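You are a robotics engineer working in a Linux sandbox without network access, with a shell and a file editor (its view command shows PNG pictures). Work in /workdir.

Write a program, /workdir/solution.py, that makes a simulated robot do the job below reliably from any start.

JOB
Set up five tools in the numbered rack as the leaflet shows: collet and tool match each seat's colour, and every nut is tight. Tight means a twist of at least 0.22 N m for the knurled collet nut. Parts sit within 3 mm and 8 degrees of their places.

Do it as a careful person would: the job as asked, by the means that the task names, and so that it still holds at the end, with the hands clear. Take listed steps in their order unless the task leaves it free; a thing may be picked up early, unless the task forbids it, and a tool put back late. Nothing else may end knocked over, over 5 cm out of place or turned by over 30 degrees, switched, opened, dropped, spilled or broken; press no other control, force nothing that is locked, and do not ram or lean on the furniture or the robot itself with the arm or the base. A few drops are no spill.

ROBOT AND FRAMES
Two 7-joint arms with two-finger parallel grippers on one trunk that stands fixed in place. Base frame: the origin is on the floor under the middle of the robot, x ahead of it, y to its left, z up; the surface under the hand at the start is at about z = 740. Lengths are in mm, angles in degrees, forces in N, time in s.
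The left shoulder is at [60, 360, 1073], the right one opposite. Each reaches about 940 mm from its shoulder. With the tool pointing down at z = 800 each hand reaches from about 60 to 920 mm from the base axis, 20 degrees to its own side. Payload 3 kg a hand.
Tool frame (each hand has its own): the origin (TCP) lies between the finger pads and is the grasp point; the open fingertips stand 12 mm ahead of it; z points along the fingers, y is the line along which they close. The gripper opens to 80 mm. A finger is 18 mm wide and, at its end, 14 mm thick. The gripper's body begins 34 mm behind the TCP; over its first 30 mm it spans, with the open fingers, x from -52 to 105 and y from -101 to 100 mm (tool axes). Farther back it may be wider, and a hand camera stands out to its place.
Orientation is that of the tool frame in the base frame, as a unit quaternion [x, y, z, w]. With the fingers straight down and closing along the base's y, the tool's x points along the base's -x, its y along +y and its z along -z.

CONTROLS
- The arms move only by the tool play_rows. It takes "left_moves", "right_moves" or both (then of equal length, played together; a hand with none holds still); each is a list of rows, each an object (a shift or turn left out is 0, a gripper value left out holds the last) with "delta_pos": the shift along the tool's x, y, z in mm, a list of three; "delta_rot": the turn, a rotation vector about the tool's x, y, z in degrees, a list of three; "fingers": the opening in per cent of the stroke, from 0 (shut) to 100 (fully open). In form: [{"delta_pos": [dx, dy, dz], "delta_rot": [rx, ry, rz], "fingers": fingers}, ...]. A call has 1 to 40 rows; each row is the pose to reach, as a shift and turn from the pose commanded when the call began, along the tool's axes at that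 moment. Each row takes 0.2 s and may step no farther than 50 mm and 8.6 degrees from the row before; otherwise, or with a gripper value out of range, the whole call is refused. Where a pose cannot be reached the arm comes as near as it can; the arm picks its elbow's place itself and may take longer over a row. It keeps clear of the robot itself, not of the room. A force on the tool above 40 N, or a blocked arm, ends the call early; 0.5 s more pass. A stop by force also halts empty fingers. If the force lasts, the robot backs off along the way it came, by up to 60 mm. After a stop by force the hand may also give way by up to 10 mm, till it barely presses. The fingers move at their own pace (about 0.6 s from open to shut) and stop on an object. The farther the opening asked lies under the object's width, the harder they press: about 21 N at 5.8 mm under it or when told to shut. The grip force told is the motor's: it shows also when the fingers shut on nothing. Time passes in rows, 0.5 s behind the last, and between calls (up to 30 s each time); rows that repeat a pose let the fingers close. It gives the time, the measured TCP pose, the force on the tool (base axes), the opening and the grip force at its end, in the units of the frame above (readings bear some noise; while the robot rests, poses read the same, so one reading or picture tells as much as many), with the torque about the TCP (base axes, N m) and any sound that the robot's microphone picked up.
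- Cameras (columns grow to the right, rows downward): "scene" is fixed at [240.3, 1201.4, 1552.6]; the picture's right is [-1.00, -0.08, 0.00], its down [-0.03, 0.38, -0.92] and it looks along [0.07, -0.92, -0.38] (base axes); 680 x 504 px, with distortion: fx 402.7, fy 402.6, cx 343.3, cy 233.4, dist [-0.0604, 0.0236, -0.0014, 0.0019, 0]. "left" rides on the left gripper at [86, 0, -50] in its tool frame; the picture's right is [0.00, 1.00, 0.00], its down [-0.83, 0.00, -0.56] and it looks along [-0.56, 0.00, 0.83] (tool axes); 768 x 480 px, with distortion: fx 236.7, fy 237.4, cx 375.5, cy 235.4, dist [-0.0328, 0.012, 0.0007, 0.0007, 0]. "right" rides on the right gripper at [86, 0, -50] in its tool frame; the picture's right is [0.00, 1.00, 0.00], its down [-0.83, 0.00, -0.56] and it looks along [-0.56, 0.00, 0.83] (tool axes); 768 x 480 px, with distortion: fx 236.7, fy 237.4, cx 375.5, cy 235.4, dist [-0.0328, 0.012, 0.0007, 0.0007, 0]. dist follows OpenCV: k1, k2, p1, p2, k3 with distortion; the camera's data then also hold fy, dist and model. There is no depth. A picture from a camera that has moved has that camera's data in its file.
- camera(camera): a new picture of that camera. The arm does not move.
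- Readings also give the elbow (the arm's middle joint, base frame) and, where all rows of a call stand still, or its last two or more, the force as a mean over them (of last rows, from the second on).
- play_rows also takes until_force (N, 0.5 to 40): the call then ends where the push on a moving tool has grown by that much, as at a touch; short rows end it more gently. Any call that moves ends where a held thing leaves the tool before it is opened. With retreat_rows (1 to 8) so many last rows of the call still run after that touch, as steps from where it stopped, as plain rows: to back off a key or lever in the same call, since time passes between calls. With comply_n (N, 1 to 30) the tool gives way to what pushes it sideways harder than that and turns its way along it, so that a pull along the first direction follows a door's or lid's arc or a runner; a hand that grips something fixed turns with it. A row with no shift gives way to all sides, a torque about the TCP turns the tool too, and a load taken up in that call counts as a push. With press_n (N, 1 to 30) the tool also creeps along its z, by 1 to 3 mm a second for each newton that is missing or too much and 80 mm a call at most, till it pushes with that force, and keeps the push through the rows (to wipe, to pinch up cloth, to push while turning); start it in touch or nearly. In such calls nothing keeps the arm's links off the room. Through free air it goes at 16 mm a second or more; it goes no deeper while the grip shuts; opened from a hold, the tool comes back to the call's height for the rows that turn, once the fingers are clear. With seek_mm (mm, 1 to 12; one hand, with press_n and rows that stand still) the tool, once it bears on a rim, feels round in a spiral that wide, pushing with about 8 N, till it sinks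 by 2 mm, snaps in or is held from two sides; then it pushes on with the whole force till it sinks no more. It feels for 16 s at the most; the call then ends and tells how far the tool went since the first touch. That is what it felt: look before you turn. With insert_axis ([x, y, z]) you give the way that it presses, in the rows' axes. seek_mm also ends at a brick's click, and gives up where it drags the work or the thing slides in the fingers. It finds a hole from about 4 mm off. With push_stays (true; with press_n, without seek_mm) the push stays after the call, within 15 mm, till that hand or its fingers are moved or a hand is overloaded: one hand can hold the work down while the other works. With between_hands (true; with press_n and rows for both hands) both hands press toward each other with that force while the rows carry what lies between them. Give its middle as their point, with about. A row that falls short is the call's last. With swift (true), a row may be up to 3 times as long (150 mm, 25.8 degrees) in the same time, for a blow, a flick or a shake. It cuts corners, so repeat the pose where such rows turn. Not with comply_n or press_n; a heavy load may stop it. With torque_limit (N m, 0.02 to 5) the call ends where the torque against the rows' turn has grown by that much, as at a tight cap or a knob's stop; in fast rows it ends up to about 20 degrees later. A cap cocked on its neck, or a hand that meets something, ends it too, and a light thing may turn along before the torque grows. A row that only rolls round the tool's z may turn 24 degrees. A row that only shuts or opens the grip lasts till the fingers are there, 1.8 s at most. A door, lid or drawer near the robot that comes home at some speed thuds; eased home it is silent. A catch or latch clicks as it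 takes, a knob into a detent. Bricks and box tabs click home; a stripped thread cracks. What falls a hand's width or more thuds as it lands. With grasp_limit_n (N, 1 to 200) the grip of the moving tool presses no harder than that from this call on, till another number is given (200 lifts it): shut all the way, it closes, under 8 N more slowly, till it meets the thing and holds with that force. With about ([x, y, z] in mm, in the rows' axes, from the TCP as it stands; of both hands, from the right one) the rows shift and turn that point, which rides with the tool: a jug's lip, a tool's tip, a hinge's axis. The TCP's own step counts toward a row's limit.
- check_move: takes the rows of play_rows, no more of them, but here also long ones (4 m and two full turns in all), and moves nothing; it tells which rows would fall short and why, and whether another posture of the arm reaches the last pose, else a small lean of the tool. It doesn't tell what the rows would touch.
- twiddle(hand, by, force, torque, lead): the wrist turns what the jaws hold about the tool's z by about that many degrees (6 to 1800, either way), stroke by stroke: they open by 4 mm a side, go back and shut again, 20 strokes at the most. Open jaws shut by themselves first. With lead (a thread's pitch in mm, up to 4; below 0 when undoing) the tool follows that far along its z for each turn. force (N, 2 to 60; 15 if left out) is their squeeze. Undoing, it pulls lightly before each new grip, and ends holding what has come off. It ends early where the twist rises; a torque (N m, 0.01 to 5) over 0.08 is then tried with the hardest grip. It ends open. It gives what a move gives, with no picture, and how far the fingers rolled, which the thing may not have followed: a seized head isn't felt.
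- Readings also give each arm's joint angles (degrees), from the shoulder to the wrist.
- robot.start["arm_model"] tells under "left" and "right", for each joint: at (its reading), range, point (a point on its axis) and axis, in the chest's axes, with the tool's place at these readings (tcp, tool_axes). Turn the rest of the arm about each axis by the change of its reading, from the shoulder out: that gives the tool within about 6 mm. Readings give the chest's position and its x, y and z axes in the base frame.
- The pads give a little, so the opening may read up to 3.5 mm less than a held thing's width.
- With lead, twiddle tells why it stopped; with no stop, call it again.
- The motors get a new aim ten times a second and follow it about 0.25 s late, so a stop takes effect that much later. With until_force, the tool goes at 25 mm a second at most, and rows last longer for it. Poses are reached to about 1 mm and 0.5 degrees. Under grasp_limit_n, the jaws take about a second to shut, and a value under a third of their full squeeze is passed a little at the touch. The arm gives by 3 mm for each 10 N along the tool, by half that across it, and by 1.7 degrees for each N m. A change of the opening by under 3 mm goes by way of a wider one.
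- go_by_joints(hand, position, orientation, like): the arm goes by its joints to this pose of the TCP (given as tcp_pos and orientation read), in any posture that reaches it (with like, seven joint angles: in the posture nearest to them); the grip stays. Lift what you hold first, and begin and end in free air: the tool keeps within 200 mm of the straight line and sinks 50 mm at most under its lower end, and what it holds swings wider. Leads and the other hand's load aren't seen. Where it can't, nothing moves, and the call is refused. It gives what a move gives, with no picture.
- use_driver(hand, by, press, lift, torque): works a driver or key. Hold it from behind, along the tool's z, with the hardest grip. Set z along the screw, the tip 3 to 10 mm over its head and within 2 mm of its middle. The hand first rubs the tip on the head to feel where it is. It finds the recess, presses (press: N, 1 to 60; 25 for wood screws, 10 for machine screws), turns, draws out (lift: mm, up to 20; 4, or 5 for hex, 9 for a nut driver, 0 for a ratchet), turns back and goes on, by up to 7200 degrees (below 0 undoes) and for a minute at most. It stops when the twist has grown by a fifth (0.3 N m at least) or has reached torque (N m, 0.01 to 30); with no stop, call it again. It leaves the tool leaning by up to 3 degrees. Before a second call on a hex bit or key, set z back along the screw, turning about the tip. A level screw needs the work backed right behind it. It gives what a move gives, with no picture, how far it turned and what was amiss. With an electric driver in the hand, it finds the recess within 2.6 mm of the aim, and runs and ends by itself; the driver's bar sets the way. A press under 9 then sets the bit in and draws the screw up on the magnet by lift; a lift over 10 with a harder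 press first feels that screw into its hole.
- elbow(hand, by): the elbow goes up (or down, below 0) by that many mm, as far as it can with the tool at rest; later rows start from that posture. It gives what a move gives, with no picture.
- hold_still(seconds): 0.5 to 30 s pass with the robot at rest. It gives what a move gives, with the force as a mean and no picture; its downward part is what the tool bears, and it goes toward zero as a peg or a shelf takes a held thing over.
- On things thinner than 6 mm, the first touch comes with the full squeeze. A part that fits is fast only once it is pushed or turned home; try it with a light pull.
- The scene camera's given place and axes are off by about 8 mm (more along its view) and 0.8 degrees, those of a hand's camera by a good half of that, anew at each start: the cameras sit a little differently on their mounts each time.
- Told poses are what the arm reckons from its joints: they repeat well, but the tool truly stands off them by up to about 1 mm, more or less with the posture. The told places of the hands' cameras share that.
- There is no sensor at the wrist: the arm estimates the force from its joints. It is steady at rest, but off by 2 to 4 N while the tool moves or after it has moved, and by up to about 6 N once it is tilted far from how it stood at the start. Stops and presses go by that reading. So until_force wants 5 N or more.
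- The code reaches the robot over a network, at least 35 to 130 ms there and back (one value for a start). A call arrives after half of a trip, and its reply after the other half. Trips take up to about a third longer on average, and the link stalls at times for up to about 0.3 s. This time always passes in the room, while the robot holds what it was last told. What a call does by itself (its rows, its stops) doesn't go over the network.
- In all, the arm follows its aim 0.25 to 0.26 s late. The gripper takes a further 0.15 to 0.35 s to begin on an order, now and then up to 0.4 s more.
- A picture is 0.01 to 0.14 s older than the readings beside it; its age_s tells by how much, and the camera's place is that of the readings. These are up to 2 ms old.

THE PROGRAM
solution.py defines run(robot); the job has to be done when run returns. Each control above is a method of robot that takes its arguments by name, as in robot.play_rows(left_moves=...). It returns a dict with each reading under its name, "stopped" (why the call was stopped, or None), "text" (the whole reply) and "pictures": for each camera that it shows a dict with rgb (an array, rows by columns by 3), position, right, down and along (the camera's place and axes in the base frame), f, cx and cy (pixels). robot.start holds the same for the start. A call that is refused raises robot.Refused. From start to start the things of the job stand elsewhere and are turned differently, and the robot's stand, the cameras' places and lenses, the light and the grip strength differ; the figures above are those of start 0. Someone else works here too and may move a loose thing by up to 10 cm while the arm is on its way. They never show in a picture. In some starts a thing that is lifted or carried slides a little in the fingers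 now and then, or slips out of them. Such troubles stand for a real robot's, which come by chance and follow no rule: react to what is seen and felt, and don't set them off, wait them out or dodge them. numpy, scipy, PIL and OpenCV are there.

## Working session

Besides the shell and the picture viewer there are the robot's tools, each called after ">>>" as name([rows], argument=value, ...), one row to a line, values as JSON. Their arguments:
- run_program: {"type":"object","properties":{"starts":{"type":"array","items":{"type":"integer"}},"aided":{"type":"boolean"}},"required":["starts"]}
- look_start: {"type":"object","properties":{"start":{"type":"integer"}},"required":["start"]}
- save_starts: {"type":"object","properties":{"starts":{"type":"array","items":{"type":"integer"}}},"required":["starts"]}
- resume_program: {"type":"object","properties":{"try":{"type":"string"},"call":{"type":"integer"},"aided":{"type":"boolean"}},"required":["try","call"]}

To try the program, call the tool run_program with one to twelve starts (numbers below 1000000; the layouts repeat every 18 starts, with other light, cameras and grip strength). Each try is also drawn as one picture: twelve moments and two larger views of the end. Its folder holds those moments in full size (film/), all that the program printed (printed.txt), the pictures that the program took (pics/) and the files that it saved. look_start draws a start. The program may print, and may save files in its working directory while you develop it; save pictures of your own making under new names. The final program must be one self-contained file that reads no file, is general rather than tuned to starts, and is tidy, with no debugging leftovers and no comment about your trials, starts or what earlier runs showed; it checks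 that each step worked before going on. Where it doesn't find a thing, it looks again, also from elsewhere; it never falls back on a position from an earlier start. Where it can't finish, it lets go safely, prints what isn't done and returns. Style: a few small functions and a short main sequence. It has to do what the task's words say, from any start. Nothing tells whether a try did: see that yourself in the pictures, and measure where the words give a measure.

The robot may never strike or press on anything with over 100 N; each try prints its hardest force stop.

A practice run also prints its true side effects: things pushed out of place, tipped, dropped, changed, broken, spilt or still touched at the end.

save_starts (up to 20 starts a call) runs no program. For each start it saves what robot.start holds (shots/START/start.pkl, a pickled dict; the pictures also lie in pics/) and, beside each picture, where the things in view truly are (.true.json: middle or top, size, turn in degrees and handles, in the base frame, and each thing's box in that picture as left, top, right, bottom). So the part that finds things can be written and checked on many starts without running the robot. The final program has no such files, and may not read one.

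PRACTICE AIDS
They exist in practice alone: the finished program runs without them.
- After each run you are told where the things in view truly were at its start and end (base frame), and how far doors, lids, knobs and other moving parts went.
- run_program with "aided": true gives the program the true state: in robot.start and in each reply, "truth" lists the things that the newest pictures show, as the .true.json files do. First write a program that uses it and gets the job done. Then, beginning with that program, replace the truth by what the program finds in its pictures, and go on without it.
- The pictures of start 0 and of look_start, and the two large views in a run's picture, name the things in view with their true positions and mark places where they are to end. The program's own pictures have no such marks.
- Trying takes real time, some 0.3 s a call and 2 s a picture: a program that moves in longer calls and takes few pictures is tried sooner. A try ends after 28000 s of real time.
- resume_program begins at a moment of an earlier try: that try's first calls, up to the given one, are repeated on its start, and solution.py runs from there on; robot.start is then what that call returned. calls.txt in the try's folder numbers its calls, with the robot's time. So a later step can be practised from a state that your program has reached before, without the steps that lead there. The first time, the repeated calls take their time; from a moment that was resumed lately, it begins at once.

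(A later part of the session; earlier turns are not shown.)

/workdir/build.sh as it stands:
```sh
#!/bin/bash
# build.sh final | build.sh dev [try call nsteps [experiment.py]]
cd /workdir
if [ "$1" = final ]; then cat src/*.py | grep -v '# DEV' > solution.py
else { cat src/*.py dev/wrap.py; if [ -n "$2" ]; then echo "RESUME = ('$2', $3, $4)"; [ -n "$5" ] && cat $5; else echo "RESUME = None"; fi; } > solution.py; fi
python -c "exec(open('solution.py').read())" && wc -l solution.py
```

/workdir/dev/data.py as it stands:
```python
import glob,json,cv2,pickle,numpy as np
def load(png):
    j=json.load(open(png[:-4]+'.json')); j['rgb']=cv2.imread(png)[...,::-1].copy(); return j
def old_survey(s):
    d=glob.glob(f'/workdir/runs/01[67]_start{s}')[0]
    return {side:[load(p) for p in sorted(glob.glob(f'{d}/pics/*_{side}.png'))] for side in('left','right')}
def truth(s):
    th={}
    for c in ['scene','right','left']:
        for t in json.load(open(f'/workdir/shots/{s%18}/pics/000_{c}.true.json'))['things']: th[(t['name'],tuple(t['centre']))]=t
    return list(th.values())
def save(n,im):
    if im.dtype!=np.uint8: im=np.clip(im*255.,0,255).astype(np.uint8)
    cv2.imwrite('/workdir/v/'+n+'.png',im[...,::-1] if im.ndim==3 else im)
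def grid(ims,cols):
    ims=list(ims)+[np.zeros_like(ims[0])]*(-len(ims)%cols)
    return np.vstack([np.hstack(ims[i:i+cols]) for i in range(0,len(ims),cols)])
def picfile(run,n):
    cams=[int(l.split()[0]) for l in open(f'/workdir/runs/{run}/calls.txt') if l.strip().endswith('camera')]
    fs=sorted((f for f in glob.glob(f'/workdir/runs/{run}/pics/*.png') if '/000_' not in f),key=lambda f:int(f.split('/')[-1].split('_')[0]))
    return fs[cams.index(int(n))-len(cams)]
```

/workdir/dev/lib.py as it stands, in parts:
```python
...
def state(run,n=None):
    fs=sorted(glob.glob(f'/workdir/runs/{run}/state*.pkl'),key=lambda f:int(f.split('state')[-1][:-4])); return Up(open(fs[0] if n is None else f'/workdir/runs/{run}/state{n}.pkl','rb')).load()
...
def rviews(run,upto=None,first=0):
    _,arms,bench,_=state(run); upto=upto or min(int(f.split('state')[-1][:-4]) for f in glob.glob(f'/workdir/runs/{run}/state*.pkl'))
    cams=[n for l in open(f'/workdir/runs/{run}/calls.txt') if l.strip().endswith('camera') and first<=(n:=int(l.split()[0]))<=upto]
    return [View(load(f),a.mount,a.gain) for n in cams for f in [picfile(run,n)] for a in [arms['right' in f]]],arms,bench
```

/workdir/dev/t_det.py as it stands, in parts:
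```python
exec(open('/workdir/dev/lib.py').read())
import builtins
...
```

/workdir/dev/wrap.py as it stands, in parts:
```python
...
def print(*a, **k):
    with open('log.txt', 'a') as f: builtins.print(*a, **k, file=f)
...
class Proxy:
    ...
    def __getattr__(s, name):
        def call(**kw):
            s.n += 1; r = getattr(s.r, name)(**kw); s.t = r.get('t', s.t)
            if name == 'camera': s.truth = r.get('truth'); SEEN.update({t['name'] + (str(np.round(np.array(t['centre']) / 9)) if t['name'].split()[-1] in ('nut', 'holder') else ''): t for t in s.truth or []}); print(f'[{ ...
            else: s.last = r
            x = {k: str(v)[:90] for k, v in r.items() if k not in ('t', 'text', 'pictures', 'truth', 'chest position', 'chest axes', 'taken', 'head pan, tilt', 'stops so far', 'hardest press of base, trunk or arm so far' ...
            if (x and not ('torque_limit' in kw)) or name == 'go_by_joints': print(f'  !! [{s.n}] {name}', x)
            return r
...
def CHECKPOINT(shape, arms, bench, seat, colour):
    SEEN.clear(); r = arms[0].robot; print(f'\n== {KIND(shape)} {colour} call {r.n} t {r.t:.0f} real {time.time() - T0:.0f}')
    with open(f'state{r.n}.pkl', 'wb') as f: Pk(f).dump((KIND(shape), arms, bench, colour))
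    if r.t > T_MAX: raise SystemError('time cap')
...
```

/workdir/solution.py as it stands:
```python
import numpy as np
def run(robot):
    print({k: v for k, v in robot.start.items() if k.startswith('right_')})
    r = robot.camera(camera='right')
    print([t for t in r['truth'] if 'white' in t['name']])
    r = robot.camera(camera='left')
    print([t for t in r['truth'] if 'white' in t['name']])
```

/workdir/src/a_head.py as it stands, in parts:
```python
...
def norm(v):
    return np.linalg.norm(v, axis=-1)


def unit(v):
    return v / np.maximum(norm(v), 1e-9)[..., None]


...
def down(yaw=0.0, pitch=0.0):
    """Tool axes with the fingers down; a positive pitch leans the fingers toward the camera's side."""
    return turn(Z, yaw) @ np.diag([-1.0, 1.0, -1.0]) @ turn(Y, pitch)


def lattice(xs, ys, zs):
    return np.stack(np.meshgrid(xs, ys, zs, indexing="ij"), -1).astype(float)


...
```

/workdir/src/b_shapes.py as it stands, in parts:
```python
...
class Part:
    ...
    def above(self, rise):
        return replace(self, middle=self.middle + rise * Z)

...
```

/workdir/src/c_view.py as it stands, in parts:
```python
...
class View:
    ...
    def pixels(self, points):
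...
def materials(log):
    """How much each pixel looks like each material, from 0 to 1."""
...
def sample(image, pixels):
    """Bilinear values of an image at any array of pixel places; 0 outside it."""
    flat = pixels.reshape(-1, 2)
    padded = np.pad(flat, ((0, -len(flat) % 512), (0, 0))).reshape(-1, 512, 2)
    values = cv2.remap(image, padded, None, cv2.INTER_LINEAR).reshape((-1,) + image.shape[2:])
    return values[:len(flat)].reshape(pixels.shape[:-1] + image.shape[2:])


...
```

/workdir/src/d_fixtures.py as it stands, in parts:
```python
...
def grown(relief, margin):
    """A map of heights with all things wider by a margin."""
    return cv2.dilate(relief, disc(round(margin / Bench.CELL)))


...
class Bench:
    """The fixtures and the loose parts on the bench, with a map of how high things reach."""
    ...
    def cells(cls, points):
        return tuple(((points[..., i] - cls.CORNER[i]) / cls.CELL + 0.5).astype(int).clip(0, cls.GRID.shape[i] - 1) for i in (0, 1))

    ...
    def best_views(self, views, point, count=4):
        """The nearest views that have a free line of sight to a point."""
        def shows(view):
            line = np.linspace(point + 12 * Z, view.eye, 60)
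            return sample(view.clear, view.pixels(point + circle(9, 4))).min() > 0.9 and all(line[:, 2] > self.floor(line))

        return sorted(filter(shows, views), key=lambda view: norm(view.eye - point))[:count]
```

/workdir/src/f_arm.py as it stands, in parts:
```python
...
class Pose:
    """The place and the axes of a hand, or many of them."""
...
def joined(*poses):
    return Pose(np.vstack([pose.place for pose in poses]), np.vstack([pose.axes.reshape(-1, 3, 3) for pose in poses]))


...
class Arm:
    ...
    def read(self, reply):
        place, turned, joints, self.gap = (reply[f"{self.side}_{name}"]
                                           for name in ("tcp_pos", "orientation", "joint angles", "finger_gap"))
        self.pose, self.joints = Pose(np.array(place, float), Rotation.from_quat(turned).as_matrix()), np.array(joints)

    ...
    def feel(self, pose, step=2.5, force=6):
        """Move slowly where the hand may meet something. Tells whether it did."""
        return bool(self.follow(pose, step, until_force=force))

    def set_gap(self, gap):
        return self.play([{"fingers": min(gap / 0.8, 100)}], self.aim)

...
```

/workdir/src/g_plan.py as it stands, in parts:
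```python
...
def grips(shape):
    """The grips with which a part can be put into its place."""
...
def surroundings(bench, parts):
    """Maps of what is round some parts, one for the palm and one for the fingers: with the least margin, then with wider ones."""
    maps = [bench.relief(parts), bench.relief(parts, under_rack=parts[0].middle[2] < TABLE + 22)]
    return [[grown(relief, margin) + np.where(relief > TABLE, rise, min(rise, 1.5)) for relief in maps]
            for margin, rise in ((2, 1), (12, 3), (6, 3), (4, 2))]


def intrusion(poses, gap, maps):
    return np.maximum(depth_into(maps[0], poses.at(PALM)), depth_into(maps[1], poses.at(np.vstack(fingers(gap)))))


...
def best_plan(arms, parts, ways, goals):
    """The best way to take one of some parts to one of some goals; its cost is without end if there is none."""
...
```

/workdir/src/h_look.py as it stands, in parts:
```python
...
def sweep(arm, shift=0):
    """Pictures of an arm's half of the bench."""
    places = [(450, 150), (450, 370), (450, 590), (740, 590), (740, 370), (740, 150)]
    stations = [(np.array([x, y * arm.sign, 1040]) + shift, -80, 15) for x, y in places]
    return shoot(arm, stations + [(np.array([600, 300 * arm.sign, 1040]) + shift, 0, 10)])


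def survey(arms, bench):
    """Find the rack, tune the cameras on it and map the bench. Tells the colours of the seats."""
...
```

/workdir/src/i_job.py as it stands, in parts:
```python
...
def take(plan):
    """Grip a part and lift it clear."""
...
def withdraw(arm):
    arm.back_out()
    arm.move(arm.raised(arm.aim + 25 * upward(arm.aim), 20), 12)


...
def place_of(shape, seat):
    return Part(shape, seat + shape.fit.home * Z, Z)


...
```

View /workdir/v/a.png

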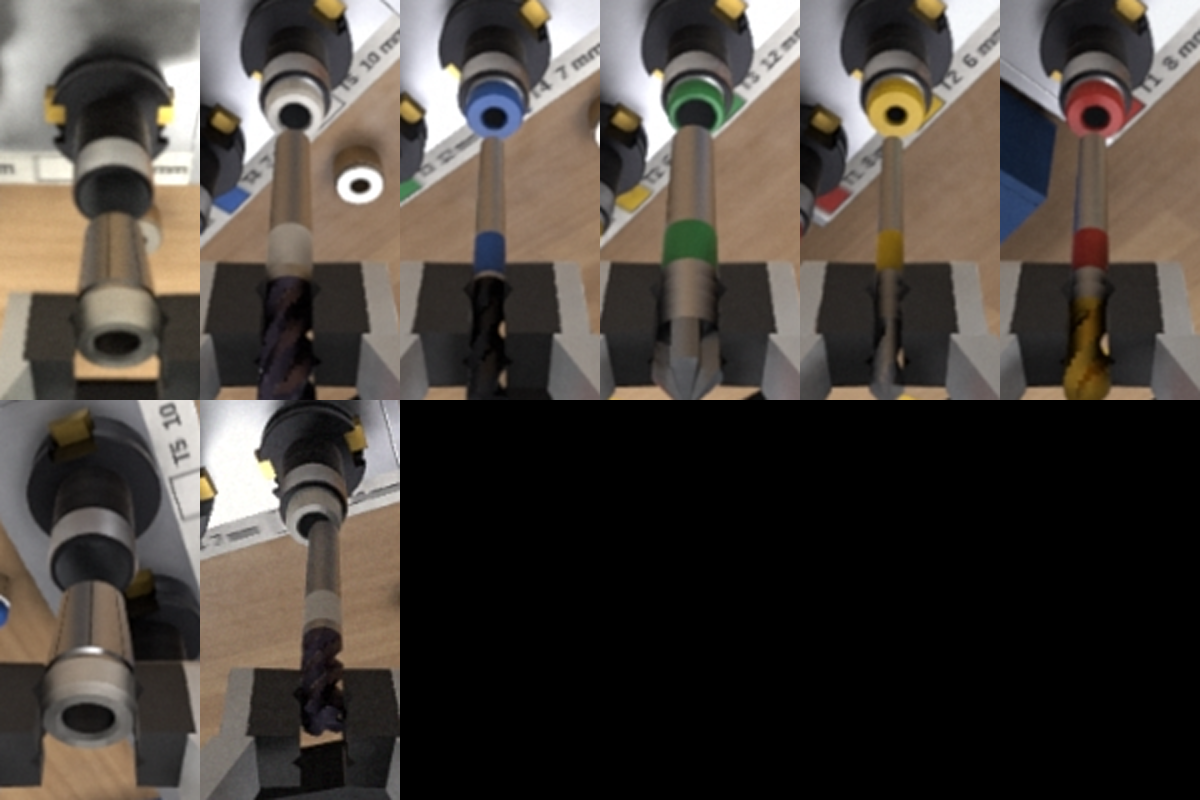

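```bash
cd /workdir; python - <<'EOF'
s=open('/workdir/dev/wrap.py').read()
s=s.replace("print(f'[{s.n}]', end=' ')","print(f'[{s.n}]', end=' '); open('truth.txt', 'a').write(repr((s.n, [(t['name'], t['centre'], t.get('tilt'), t.get('yaw')) for t in s.truth or []])) + '\\n')")
open('/workdir/dev/wrap.py','w').write(s)
EOF
cat > dev/scatter.py <<'EOF'

# ---- practice only: scatter parts, then take pictures of them
def real_run(robot):
    bench = Bench()
    arms = left, right = Arm(robot, "left", bench), Arm(robot, "right", bench)
    left.other, right.other = right, left
    colours = survey(arms, bench); seats = bench.rack.at(SEATS)
    rng = np.random.default_rng(int(abs(left.mount[0]) * 1e6))
    CHECKPOINT(HOLDER, arms, bench, seats[4], 'white')
    other = str(rng.choice(['red', 'yellow', 'green', 'blue']))
    parts = [p for p in bench.loose if p.shape in (NUT, TOOLS['white'], TOOLS['yellow'], COLLETS['white'], COLLETS[other])]
    for p in sorted(parts, key=lambda p: p.middle[1]):
        try:
            goal = place_of(p.shape, seats[4]).above(10)
            plan = best_plan(arms, [p], grips(p.shape), [goal]); arm = plan.arm
            if plan.cost == np.inf: continue
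            take(plan); u = rng.random()
            at = (bench.rack.at(np.array([rng.choice([-27, 27]), rng.uniform(-170, 100), 0])) if u < 0.2 else bench.stand.at(np.array([rng.uniform(-90, 90), 25, 0])) if u < 0.35
                  else bench.rack.at(np.array([rng.choice([-1, 1]) * rng.uniform(65, 150), rng.uniform(-220, 100), -72])))
            arm.go(Pose(at + 45 * Z, down(-70 * arm.sign, 50)))
            pose = Pose(at + 30 * Z, arm.aim.axes)
            lift = max(0, intrusion(joined(pose), 60, surroundings(bench, [goal])[1])[0])
            arm.feel(pose + lift * Z, 5, 10)
            arm.held = None; arm.set_gap(60); withdraw(arm)
            bench.clutter[norm(Bench.GRID[..., :2] - at[:2]) < 30] = at[2] + 30
        except Failed as f: print('seat:', f); arm.held = None; arm.set_gap(80)
    CHECKPOINT(NUT, arms, bench, seats[4], 'white')
    for k in range(2):
        shift = RANDOM.uniform([-50, -60, -60], [20, 60, 0])
        for arm in arms[::1 - 2 * k]: sweep(arm, shift)
        CHECKPOINT(NUT, arms, bench, seats[4], 'white')
EOF
./build.sh dev; cat dev/scatter.py >> solution.py
```

```text
1649 solution.py
```

>>> run_program(starts=[72,73,74,75,76,77], aided=true)

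```text
start 72: the program ran to its end; ended at 351 s after 193 calls; force stops 0; side effects: none; picture: runs/030_start72/film.png
truly, at the start (base frame, mm): tool holder middle [452.0, 386.0, 760.0], turned 91.0 degrees; red collet middle [885.0, -176.0, 756.0], turned -80.0 degrees; red banded ball mill middle [705.0, -151.0, 781.0], turned -90.0 degrees; tool holder middle [475.0, 225.0, 762.0], turned 168.0 degrees; yellow collet middle [833.0, 123.0, 756.0], turned 91.0 degrees; yellow banded spot drill middle [657.0, -151.0, 781.0], turned -90.0 degrees; tool holder middle [773.0, 361.0, 761.0], turned 79.0 degrees; green collet middle [709.0, 10.0, 756.0], turned -137.0 degrees; green banded chamfer mill middle [753.0, -151.0, 781.0], turned -90.0 degrees; tool holder middle [817.0, 317.0, 760.0], turned 13.0 degrees; blue collet middle [533.0, 77.0, 756.0], turned -172.0 degrees; blue banded twist drill middle [801.0, -151.0, 781.0], turned -90.0 degrees; tool holder middle [809.0, 250.0, 762.0], turned -53.0 degrees; white collet middle [714.0, 201.0, 756.0], turned -123.0 degrees; white banded end mill middle [609.0, -151.0, 781.0], turned -90.0 degrees; knurled collet nut middle [622.0, -337.0, 752.0], turned 80.0 degrees
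truly, at the end (base frame, mm): tool holder middle [452.0, 386.0, 760.0], turned 91.0 degrees; red collet middle [414.0, 146.0, 749.0], turned 161.0 degrees; red banded ball mill middle [705.0, -151.0, 781.0], turned -90.0 degrees; tool holder middle [475.0, 225.0, 762.0], turned 168.0 degrees; yellow collet middle [833.0, 123.0, 756.0], turned 91.0 degrees; yellow banded spot drill middle [483.0, 159.0, 743.0], turned -20.0 degrees; tool holder middle [773.0, 361.0, 761.0], turned 79.0 degrees; green collet middle [709.0, 10.0, 756.0], turned -137.0 degrees; green banded chamfer mill middle [753.0, -151.0, 781.0], turned -90.0 degrees; tool holder middle [817.0, 317.0, 760.0], turned 13.0 degrees; blue collet middle [533.0, 77.0, 756.0], turned -172.0 degrees; blue banded twist drill middle [801.0, -151.0, 781.0], turned -90.0 degrees; tool holder middle [809.0, 250.0, 762.0], turned -53.0 degrees; white collet middle [452.0, 16.0, 749.0], turned 163.0 degrees; white banded end mill middle [486.0, 82.0, 745.0], turned -20.0 degrees; knurled collet nut middle [461.0, -74.0, 752.0], turned -9.0 degrees

start 73: the program ran to its end; ended at 347 s after 193 calls; force stops 0; side effects: tl nut2 on the floor; tl nut4 on the floor; picture: runs/030_start73/film.png
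truly, at the start (base frame, mm): tool holder middle [900.0, 268.0, 760.0], turned 113.0 degrees; red collet middle [862.0, -408.0, 756.0], turned -35.0 degrees; red banded ball mill middle [655.0, -351.0, 781.0], turned -90.0 degrees; tool holder middle [730.0, 152.0, 762.0], turned -176.0 degrees; yellow collet middle [443.0, -63.0, 756.0], turned -57.0 degrees; yellow banded spot drill middle [607.0, -351.0, 781.0], turned -90.0 degrees; tool holder middle [743.0, 6.0, 762.0], turned 69.0 degrees; green collet middle [910.0, -414.0, 756.0], turned -154.0 degrees; green banded chamfer mill middle [703.0, -351.0, 781.0], turned -90.0 degrees; tool holder middle [696.0, 393.0, 762.0], turned 36.0 degrees; blue collet middle [676.0, -111.0, 756.0], turned -65.0 degrees; blue banded twist drill middle [751.0, -351.0, 781.0], turned -90.0 degrees; tool holder middle [455.0, 232.0, 762.0], turned 83.0 degrees; white collet middle [766.0, -492.0, 756.0], turned 24.0 degrees; white banded end mill middle [559.0, -351.0, 781.0], turned -90.0 degrees; knurled collet nut middle [667.0, -434.0, 752.0], turned 103.0 degrees
truly, at the end (base frame, mm): tool holder middle [900.0, 268.0, 760.0], turned 113.0 degrees; red collet middle [862.0, -408.0, 756.0], turned -35.0 degrees; red banded ball mill middle [655.0, -351.0, 781.0], turned -90.0 degrees; tool holder middle [730.0, 152.0, 762.0], turned -176.0 degrees; yellow collet middle [443.0, -62.0, 756.0], turned -57.0 degrees; yellow banded spot drill middle [435.0, -71.0, 743.0], turned -103.0 degrees; tool holder middle [743.0, 6.0, 762.0], turned 69.0 degrees; green collet middle [910.0, -414.0, 756.0], turned -154.0 degrees; green banded chamfer mill middle [703.0, -351.0, 781.0], turned -90.0 degrees; tool holder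 middle [696.0, 393.0, 762.0], turned 36.0 degrees; blue collet middle [679.0, -46.0, 749.0], turned 166.0 degrees; blue banded twist drill middle [751.0, -351.0, 781.0], turned -90.0 degrees; tool holder middle [455.0, 232.0, 762.0], turned 83.0 degrees; white collet middle [658.0, -112.0, 749.0], turned 154.0 degrees; white banded end mill middle [577.0, -270.0, 745.0], turned 90.0 degrees; knurled collet nut middle [705.0, -224.0, 752.0], turned -145.0 degrees

start 74: the program ran to its end; ended at 354 s after 193 calls; force stops 0; side effects: none; picture: runs/030_start74/film.png
truly, at the start (base frame, mm): tool holder middle [678.0, 148.0, 760.0], turned -19.0 degrees; red collet middle [412.0, -98.0, 756.0], turned 43.0 degrees; red banded ball mill middle [655.0, -351.0, 781.0], turned -90.0 degrees; tool holder middle [440.0, 22.0, 762.0], turned 84.0 degrees; yellow collet middle [442.0, -313.0, 756.0], turned 36.0 degrees; yellow banded spot drill middle [607.0, -351.0, 781.0], turned -90.0 degrees; tool holder middle [624.0, 383.0, 762.0], turned 43.0 degrees; green collet middle [703.0, -172.0, 756.0], turned -106.0 degrees; green banded chamfer mill middle [703.0, -351.0, 781.0], turned -90.0 degrees; tool holder middle [537.0, 171.0, 762.0], turned 179.0 degrees; blue collet middle [744.0, -124.0, 756.0], turned 47.0 degrees; blue banded twist drill middle [751.0, -351.0, 781.0], turned -90.0 degrees; tool holder middle [865.0, 345.0, 762.0], turned 105.0 degrees; white collet middle [695.0, -501.0, 756.0], turned 127.0 degrees; white banded end mill middle [559.0, -351.0, 781.0], turned -90.0 degrees; knurled collet nut middle [889.0, -407.0, 752.0], turned 48.0 degrees
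truly, at the end (base frame, mm): tool holder middle [678.0, 148.0, 760.0], turned -19.0 degrees; red collet middle [412.0, -98.0, 756.0], turned 43.0 degrees; red banded ball mill middle [655.0, -351.0, 781.0], turned -90.0 degrees; tool holder middle [440.0, 22.0, 762.0], turned 84.0 degrees; yellow collet middle [442.0, -313.0, 756.0], turned 36.0 degrees; yellow banded spot drill middle [669.0, -104.0, 743.0], turned -20.0 degrees; tool holder middle [624.0, 383.0, 762.0], turned 43.0 degrees; green collet middle [477.0, -12.0, 749.0], turned 161.0 degrees; green banded chamfer mill middle [703.0, -351.0, 781.0], turned -90.0 degrees; tool holder middle [537.0, 171.0, 762.0], turned 179.0 degrees; blue collet middle [733.0, -188.0, 756.0], turned 47.0 degrees; blue banded twist drill middle [751.0, -351.0, 781.0], turned -90.0 degrees; tool holder middle [865.0, 345.0, 762.0], turned 105.0 degrees; white collet middle [460.0, -292.0, 749.0], turned 151.0 degrees; white banded end mill middle [619.0, -252.0, 745.0], turned -52.0 degrees; knurled collet nut middle [443.0, -240.0, 752.0], turned -32.0 degrees

start 75: the program ran to its end; ended at 390 s after 205 calls; force stops 0; side effects: none; picture: runs/030_start75/film.png
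truly, at the start (base frame, mm): tool holder middle [718.0, 85.0, 760.0], turned 161.0 degrees; red collet middle [469.0, -255.0, 756.0], turned 62.0 degrees; red banded ball mill middle [655.0, -351.0, 781.0], turned -90.0 degrees; tool holder middle [404.0, 50.0, 762.0], turned -18.0 degrees; yellow collet middle [664.0, -56.0, 756.0], turned -121.0 degrees; yellow banded spot drill middle [607.0, -351.0, 781.0], turned -90.0 degrees; tool holder middle [465.0, 164.0, 762.0], turned 84.0 degrees; green collet middle [586.0, -424.0, 756.0], turned -14.0 degrees; green banded chamfer mill middle [703.0, -351.0, 781.0], turned -90.0 degrees; tool holder middle [818.0, 245.0, 762.0], turned 51.0 degrees; blue collet middle [680.0, -131.0, 756.0], turned -28.0 degrees; blue banded twist drill middle [751.0, -351.0, 781.0], turned -90.0 degrees; tool holder middle [795.0, 381.0, 762.0], turned 154.0 degrees; white collet middle [472.0, -38.0, 756.0], turned -85.0 degrees; white banded end mill middle [559.0, -351.0, 781.0], turned -90.0 degrees; knurled collet nut middle [490.0, -431.0, 752.0], turned -46.0 degrees
truly, at the end (base frame, mm): tool holder middle [718.0, 85.0, 760.0], turned 161.0 degrees; red collet middle [470.0, -255.0, 756.0], turned 61.0 degrees; red banded ball mill middle [655.0, -351.0, 781.0], turned -90.0 degrees; tool holder middle [404.0, 50.0, 762.0], turned -18.0 degrees; yellow collet middle [664.0, -56.0, 756.0], turned -121.0 degrees; yellow banded spot drill middle [486.0, -211.0, 743.0], turned -54.0 degrees; tool holder middle [465.0, 164.0, 762.0], turned 84.0 degrees; green collet middle [658.0, -123.0, 749.0], turned -66.0 degrees; green banded chamfer mill middle [703.0, -351.0, 781.0], turned -90.0 degrees; tool holder middle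 [818.0, 245.0, 762.0], turned 51.0 degrees; blue collet middle [680.0, -131.0, 756.0], turned -28.0 degrees; blue banded twist drill middle [751.0, -351.0, 781.0], turned -90.0 degrees; tool holder middle [795.0, 381.0, 762.0], turned 154.0 degrees; white collet middle [652.0, -238.0, 749.0], turned -139.0 degrees; white banded end mill middle [418.0, -260.0, 745.0], turned -49.0 degrees; knurled collet nut middle [604.0, -68.0, 824.0], turned -32.0 degrees

start 76: the program ran to its end; ended at 335 s after 186 calls; force stops 0; side effects: none; picture: runs/030_start76/film.png
truly, at the start (base frame, mm): tool holder middle [782.0, 487.0, 760.0], turned 37.0 degrees; red collet middle [364.0, -312.0, 756.0], turned -102.0 degrees; red banded ball mill middle [655.0, -251.0, 781.0], turned -90.0 degrees; tool holder middle [718.0, 202.0, 762.0], turned 155.0 degrees; yellow collet middle [665.0, -73.0, 756.0], turned -164.0 degrees; yellow banded spot drill middle [607.0, -251.0, 781.0], turned -90.0 degrees; tool holder middle [640.0, 464.0, 762.0], turned -174.0 degrees; green collet middle [645.0, -365.0, 756.0], turned 142.0 degrees; green banded chamfer mill middle [703.0, -251.0, 781.0], turned -90.0 degrees; tool holder middle [688.0, 90.0, 762.0], turned 15.0 degrees; blue collet middle [758.0, -332.0, 756.0], turned 19.0 degrees; blue banded twist drill middle [751.0, -251.0, 781.0], turned -90.0 degrees; tool holder middle [395.0, 276.0, 762.0], turned -159.0 degrees; white collet middle [479.0, 17.0, 756.0], turned 94.0 degrees; white banded end mill middle [559.0, -251.0, 781.0], turned -90.0 degrees; knurled collet nut middle [864.0, -206.0, 752.0], turned -165.0 degrees
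truly, at the end (base frame, mm): tool holder middle [782.0, 487.0, 760.0], turned 37.0 degrees; red collet middle [504.0, -85.0, 749.0], turned -22.0 degrees; red banded ball mill middle [655.0, -251.0, 781.0], turned -90.0 degrees; tool holder middle [718.0, 202.0, 762.0], turned 155.0 degrees; yellow collet middle [688.0, -66.0, 749.0], turned -99.0 degrees; yellow banded spot drill middle [583.0, 2.0, 822.0], turned -1.0 degrees; tool holder middle [640.0, 464.0, 762.0], turned -174.0 degrees; green collet middle [645.0, -365.0, 756.0], turned 142.0 degrees; green banded chamfer mill middle [703.0, -251.0, 781.0], turned -90.0 degrees; tool holder middle [688.0, 90.0, 762.0], turned 15.0 degrees; blue collet middle [673.0, -296.0, 756.0], turned 18.0 degrees; blue banded twist drill middle [751.0, -251.0, 781.0], turned -90.0 degrees; tool holder middle [395.0, 276.0, 762.0], turned -159.0 degrees; white collet middle [489.0, 41.0, 749.0], turned -21.0 degrees; white banded end mill middle [592.0, -197.0, 765.0], turned 172.0 degrees; knurled collet nut middle [595.0, -91.0, 829.0], turned 163.0 degrees

start 77: the program ran to its end; ended at 345 s after 193 calls; force stops 0; side effects: none; picture: runs/030_start77/film.png
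truly, at the start (base frame, mm): tool holder middle [433.0, 207.0, 760.0], turned -93.0 degrees; red collet middle [812.0, -227.0, 756.0], turned 29.0 degrees; red banded ball mill middle [705.0, -351.0, 781.0], turned -90.0 degrees; tool holder middle [658.0, 383.0, 762.0], turned 28.0 degrees; yellow collet middle [513.0, -450.0, 756.0], turned -95.0 degrees; yellow banded spot drill middle [657.0, -351.0, 781.0], turned -90.0 degrees; tool holder middle [769.0, 116.0, 762.0], turned -129.0 degrees; green collet middle [719.0, -13.0, 756.0], turned -14.0 degrees; green banded chamfer mill middle [753.0, -351.0, 781.0], turned -90.0 degrees; tool holder middle [789.0, -88.0, 762.0], turned -158.0 degrees; blue collet middle [774.0, -180.0, 756.0], turned -10.0 degrees; blue banded twist drill middle [801.0, -351.0, 781.0], turned -90.0 degrees; tool holder middle [858.0, 266.0, 762.0], turned -69.0 degrees; white collet middle [727.0, -165.0, 756.0], turned -43.0 degrees; white banded end mill middle [609.0, -351.0, 781.0], turned -90.0 degrees; knurled collet nut middle [635.0, -429.0, 752.0], turned -116.0 degrees
truly, at the end (base frame, mm): tool holder middle [433.0, 207.0, 760.0], turned -93.0 degrees; red collet middle [812.0, -227.0, 756.0], turned 29.0 degrees; red banded ball mill middle [705.0, -351.0, 781.0], turned -89.0 degrees; tool holder middle [658.0, 383.0, 762.0], turned 28.0 degrees; yellow banded spot drill middle [556.0, -287.0, 743.0], turned -20.0 degrees; tool holder middle [769.0, 116.0, 762.0], turned -129.0 degrees; green collet middle [719.0, -13.0, 756.0], turned -14.0 degrees; green banded chamfer mill middle [753.0, -351.0, 781.0], turned -90.0 degrees; tool holder middle [789.0, -88.0, 762.0], turned -158.0 degrees; blue collet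 middle [774.0, -180.0, 756.0], turned -10.0 degrees; blue banded twist drill middle [801.0, -351.0, 781.0], turned -90.0 degrees; tool holder middle [858.0, 266.0, 762.0], turned -69.0 degrees; white collet middle [730.0, -161.0, 756.0], turned -43.0 degrees; white banded end mill middle [696.0, -155.0, 745.0], turned -22.0 degrees; knurled collet nut middle [646.0, -216.0, 827.0], turned -130.0 degrees; knurled collet nut middle [491.0, -121.0, 752.0], turned 132.0 degrees
```

```bash
cd /workdir; grep "^==" runs/030_start72/log.txt; python - <<'EOF'
exec(open('/workdir/dev/lib.py').read())
def maps(v):
    log=cv2.GaussianBlur((np.float32(v.tones)-200)/50,None,0.8); r,b=log[...,0]-log[...,1],log[...,2]-log[...,1]
    wood=v.materials.reshape(len(MATERIALS),480,768)[MATERIALS.index('wood')]/255
    warm=r-b; ref=cv2.GaussianBlur(wood*warm,None,25)/(cv2.GaussianBlur(wood,None,25)+1e-3)
    g=lambda a:np.dstack([a]*3)
    return [x[:300,130:630] for x in (np.exp(log)**.8,g(wood),g((warm/ref).clip(0,1.3)/1.3))]
vs,arms,B=rviews('028_start67',745,680); a=B.best_views(vs,np.array([777.,91,757]))[0]
vs,arms,B=rviews('030_start72',193,134); b=B.best_views(vs,np.array([461.,-74,757]))[0]
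vs,arms,B=rviews('030_start74',193,134); c=B.best_views(vs,np.array([680.,-150,757]))[0]
save('a',grid(maps(a)+maps(b)+maps(c),3))
EOF
```

```text
== fit_holder white call 54 t 94 real 133
== fit_nut white call 135 t 273 real 332
== fit_nut white call 164 t 311 real 388
== fit_nut white call 193 t 351 real 442<stdin>:7: RuntimeWarning: divide by zero encountered in divide
```

View /workdir/v/a.png

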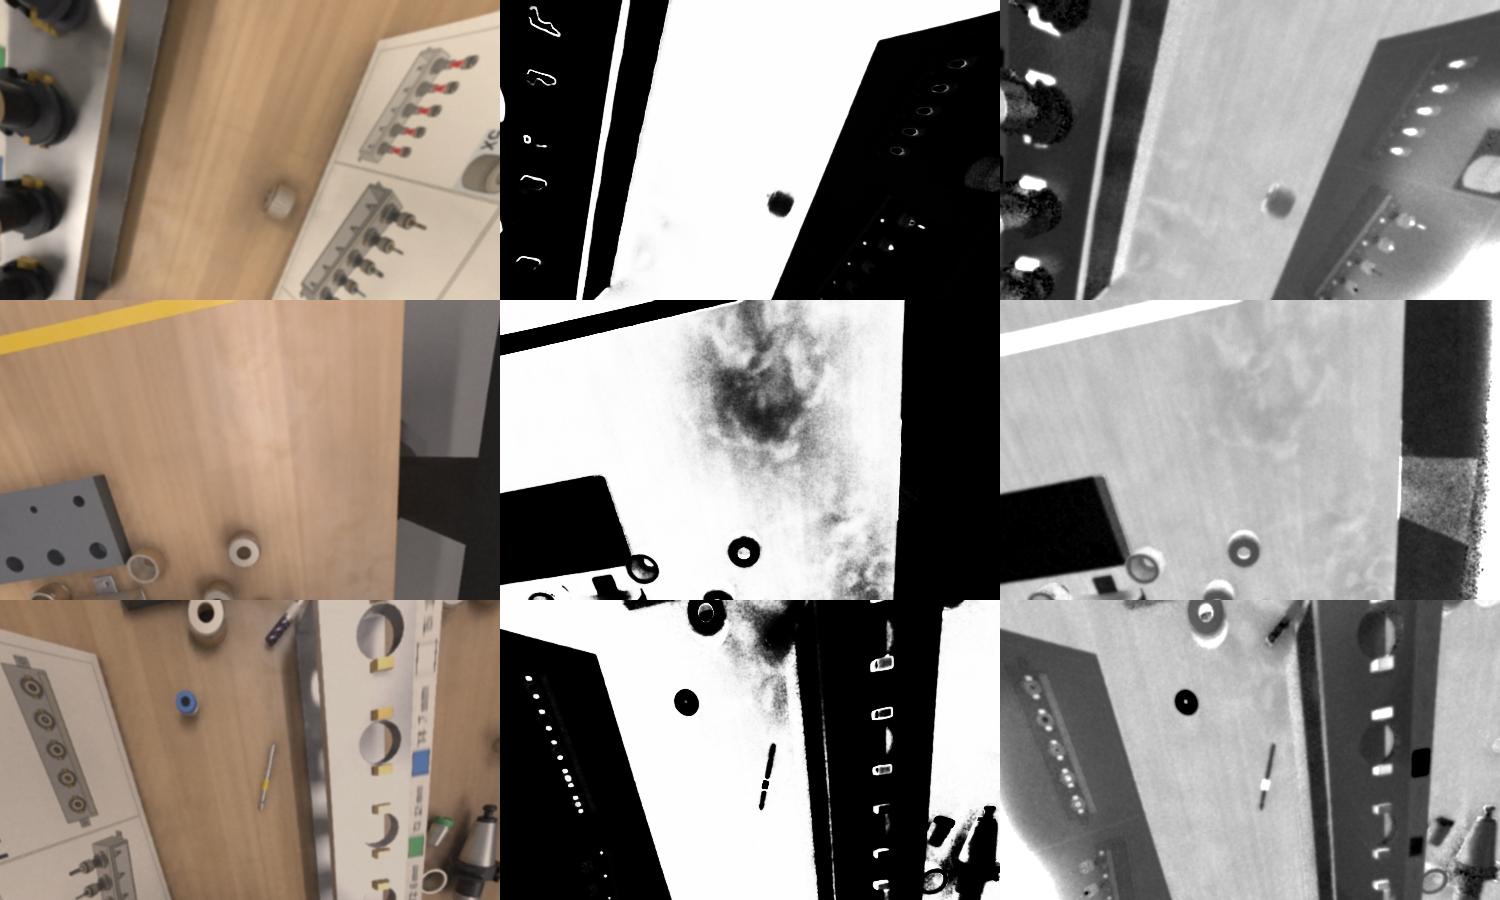

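```bash
cd /workdir; wc -l src/* | tail -1; python - <<'EOF'
exec(open('/workdir/dev/lib.py').read())
import builtins
ims=[]
for s in range(72,78):
    run=f'030_start{s}'; ns=sorted(int(f.split('state')[-1][:-4]) for f in glob.glob(f'/workdir/runs/{run}/state*.pkl'))
    vs,arms,B=rviews(run,ns[-1],ns[1])
    G=lattice(np.arange(860,280,-1.2),B.rack.top[1]+np.arange(250,-460,-1.2),[TABLE+18])[:,:,0]
    G[...,2]=np.maximum(G[...,2],grown(B.solid,6)[Bench.cells(G)].clip(0,RACK_TOP)+14)
    best=np.zeros(G.shape[:2]); im=np.zeros(G.shape,np.float32)
    for v in vs:
        px=v.pixels(G); w=sample(v.clear,px)*unit(v.eye-G)[...,2]; c=np.exp((np.float32(sample(v.tones,px))-200)/50)**.8
        im[w>best]=c[w>best]; best=np.maximum(w,best)
    ims.append(im)
save('a',grid(ims,3))
EOF
```

```text
 1595 total
```

View /workdir/v/a.png

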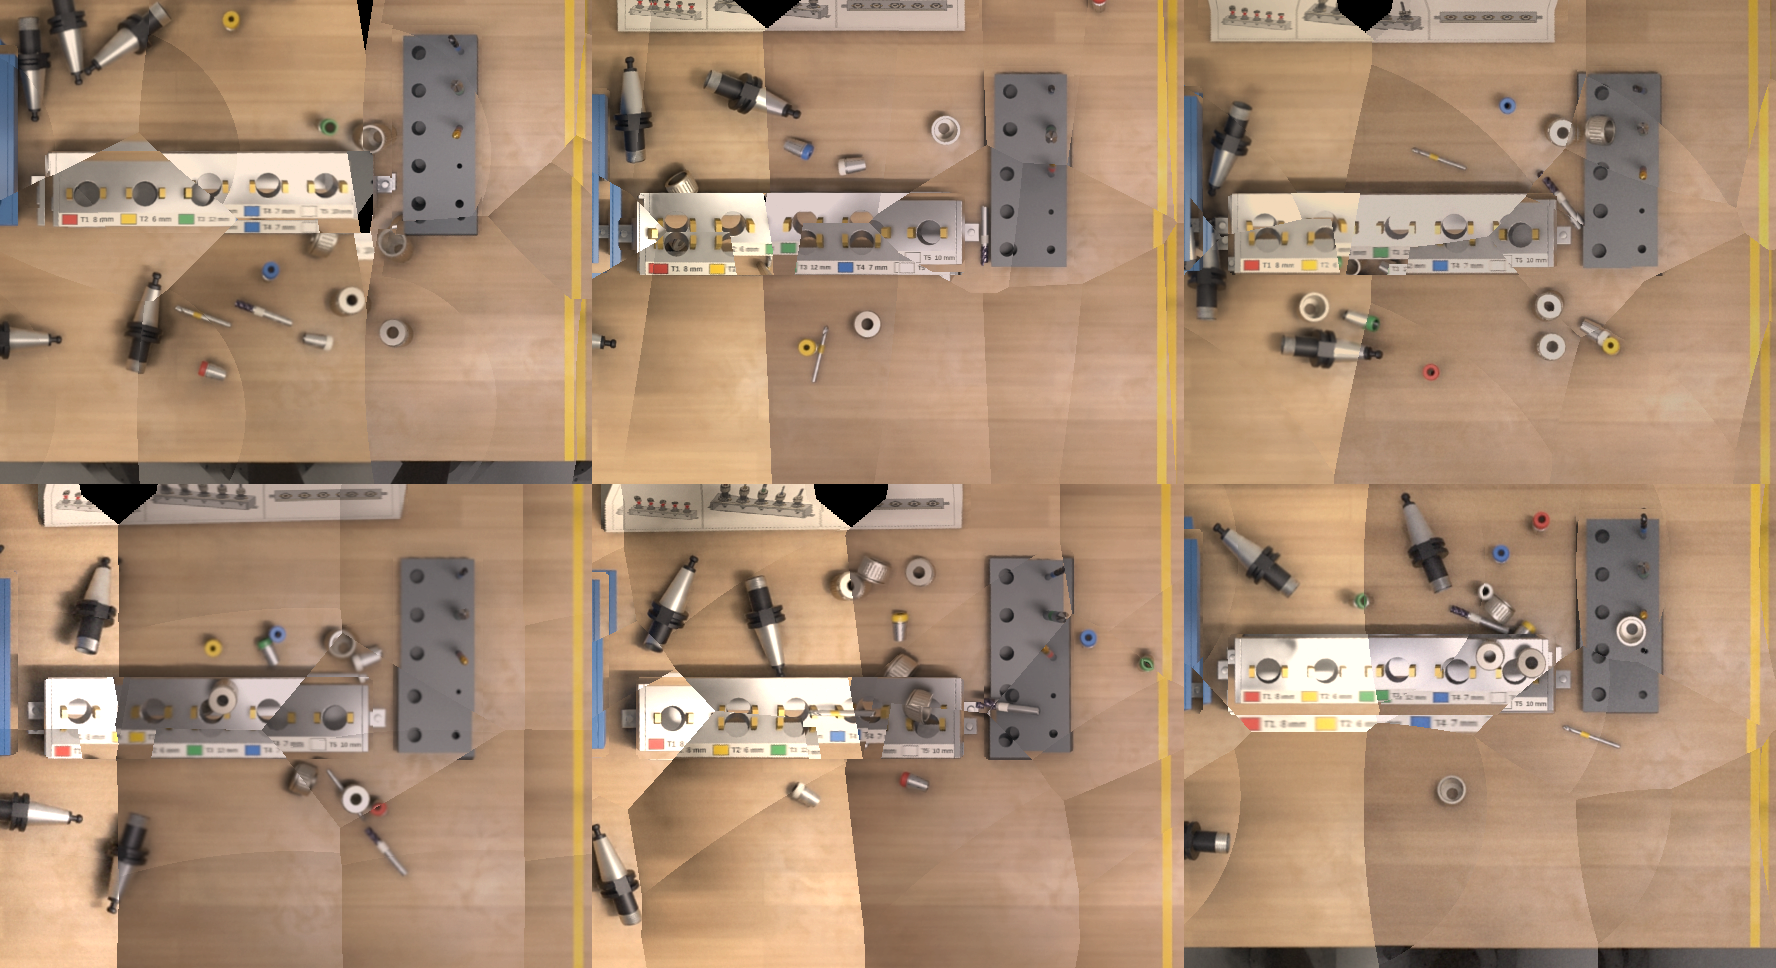

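```bash
cd /workdir; cat > dev/ds.py <<'EOF'
exec(open('/workdir/dev/lib.py').read())
import builtins, ast
P_=builtins.print; print=lambda *a,**k:0
NUTS={72:[(373,138,180),(322,243,90),(393,243,180),(351,300,0),(393,333,0)],73:[(89,183,90),(354,129,180),(275,324,0)],
 74:[(377,132,0),(416,130,90),(130,307,180),(365,306,0),(368,346,0)],75:[(223,216,0),(342,158,180),(303,294,90),(355,314,0)],
 76:[(259,101,0),(282,87,90),(327,88,0),(309,181,90),(328,218,90)],77:[(315,127,90),(305,173,0),(347,178,0),(447,146,180),(267,306,180)]}
def states(run): return sorted(int(f.split('state')[-1][:-4]) for f in glob.glob(f'/workdir/runs/{run}/state*.pkl'))
def shape_of(name):
    n=name.split(); return HOLDER if 'holder' in n else NUT if 'nut' in n else None if n[0] not in SHANKS else COLLETS[n[0]] if 'collet' in n else TOOLS[n[0]]
def items():
    """run, state, first call, last call, shape name, [(x, y, tilt)]"""
    out=[]
    for s in NUTS:
        run=f'030_start{s}'; ns=states(run); ry=state(run)[2].rack.top[1]
        T={t[0]:t for l in open(f'/workdir/runs/{run}/truth.txt') for n,ts in [ast.literal_eval(l)] if n>ns[1] for t in ts}
        for a,b in zip(ns[1:],ns[2:]):
            out.append((run,ns[0],a+1,b,'nut',[(860-1.2*r,ry+250-1.2*c,t) for c,r,t in NUTS[s]]))
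            for t in T.values():
                sh=shape_of(t[0])
                if sh not in(None,HOLDER,NUT) and t[2]>20: out.append((run,ns[0],a+1,b,sh.name,[(*t[1][:2],t[2])]))
    for d in sorted(glob.glob('/workdir/runs/027_*')):
        run=d.split('/')[-1]; txt=open(d+'/log.txt').read(); done={}
        for m in re.finditer(r'   TRUTH (.*)',txt):
            pre=txt[:m.start()]; h=re.findall(r'== fit_(\w+) (\w+) call (\d+)',pre)[-1]; name=h[0] if h[0] in('nut','holder') else h[1]+' '+h[0]
            seg=pre[max(pre.rfind('TRUTH'),pre.rfind('== fit'),pre.rfind('take '),pre.rfind('inspect ')):]; cs=[int(c) for c in re.findall(r'(?<!! )\[(\d+)\] ',seg)]
            if len(cs)<4: continue
            cs=cs[-14:] if len(cs)>=14 else cs[-4:]
            tr=[(*t[0][:2],t[1]) for t in ast.literal_eval(m[1])]; key=(name,str(tr),len(cs))
            if name=='nut': tr+=[(*p.middle[:2],0) for p in state(run)[2].loose if p.shape is NUT]
            if key not in done: out.append((run,int(h[2]),cs[0],cs[-1],name,tr)); done[key]=1
    for a,b in((688,715),(718,745),(788,815),(872,899)): out.append(('028_start67',678,a,b,'nut',[(777,91,90)]))
    for a,b in((422,428),(430,457),(460,488)): out.append(('028_start57',417,a,b,'white tool',[(561,-162,90)]))
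    for a,b in((498,504),(545,573),(683,710)): out.append(('028_start57',538,a,b,'white tool',[(553,-163,90)]))
    for a,b in((800,828),(842,870)): out.append(('028_start54',790,a,b,'nut',[(498,-16,0)]))
    return out
if __name__=='__main__':
    it=items(); pickle.dump(it,open('/workdir/dev/items.pkl','wb')); import collections
    P_(len(it),collections.Counter((i[0][:3],i[4].split()[-1],i[3]-i[2]>12) for i in it))
EOF
cd dev; python ds.py
```

```text
201 Counter({('027', 'nut', False): 37, ('027', 'collet', False): 32, ('027', 'tool', False): 28, ('030', 'collet', True): 24, ('030', 'tool', True): 24, ('030', 'nut', True): 12, ('027', 'tool', True): 11, ('027', 'holder', False): 9, ('027', 'collet', True): 6, ('027', 'nut', True): 6, ('028', 'nut', True): 6, ('028', 'tool', True): 4, ('028', 'tool', False): 2})
```

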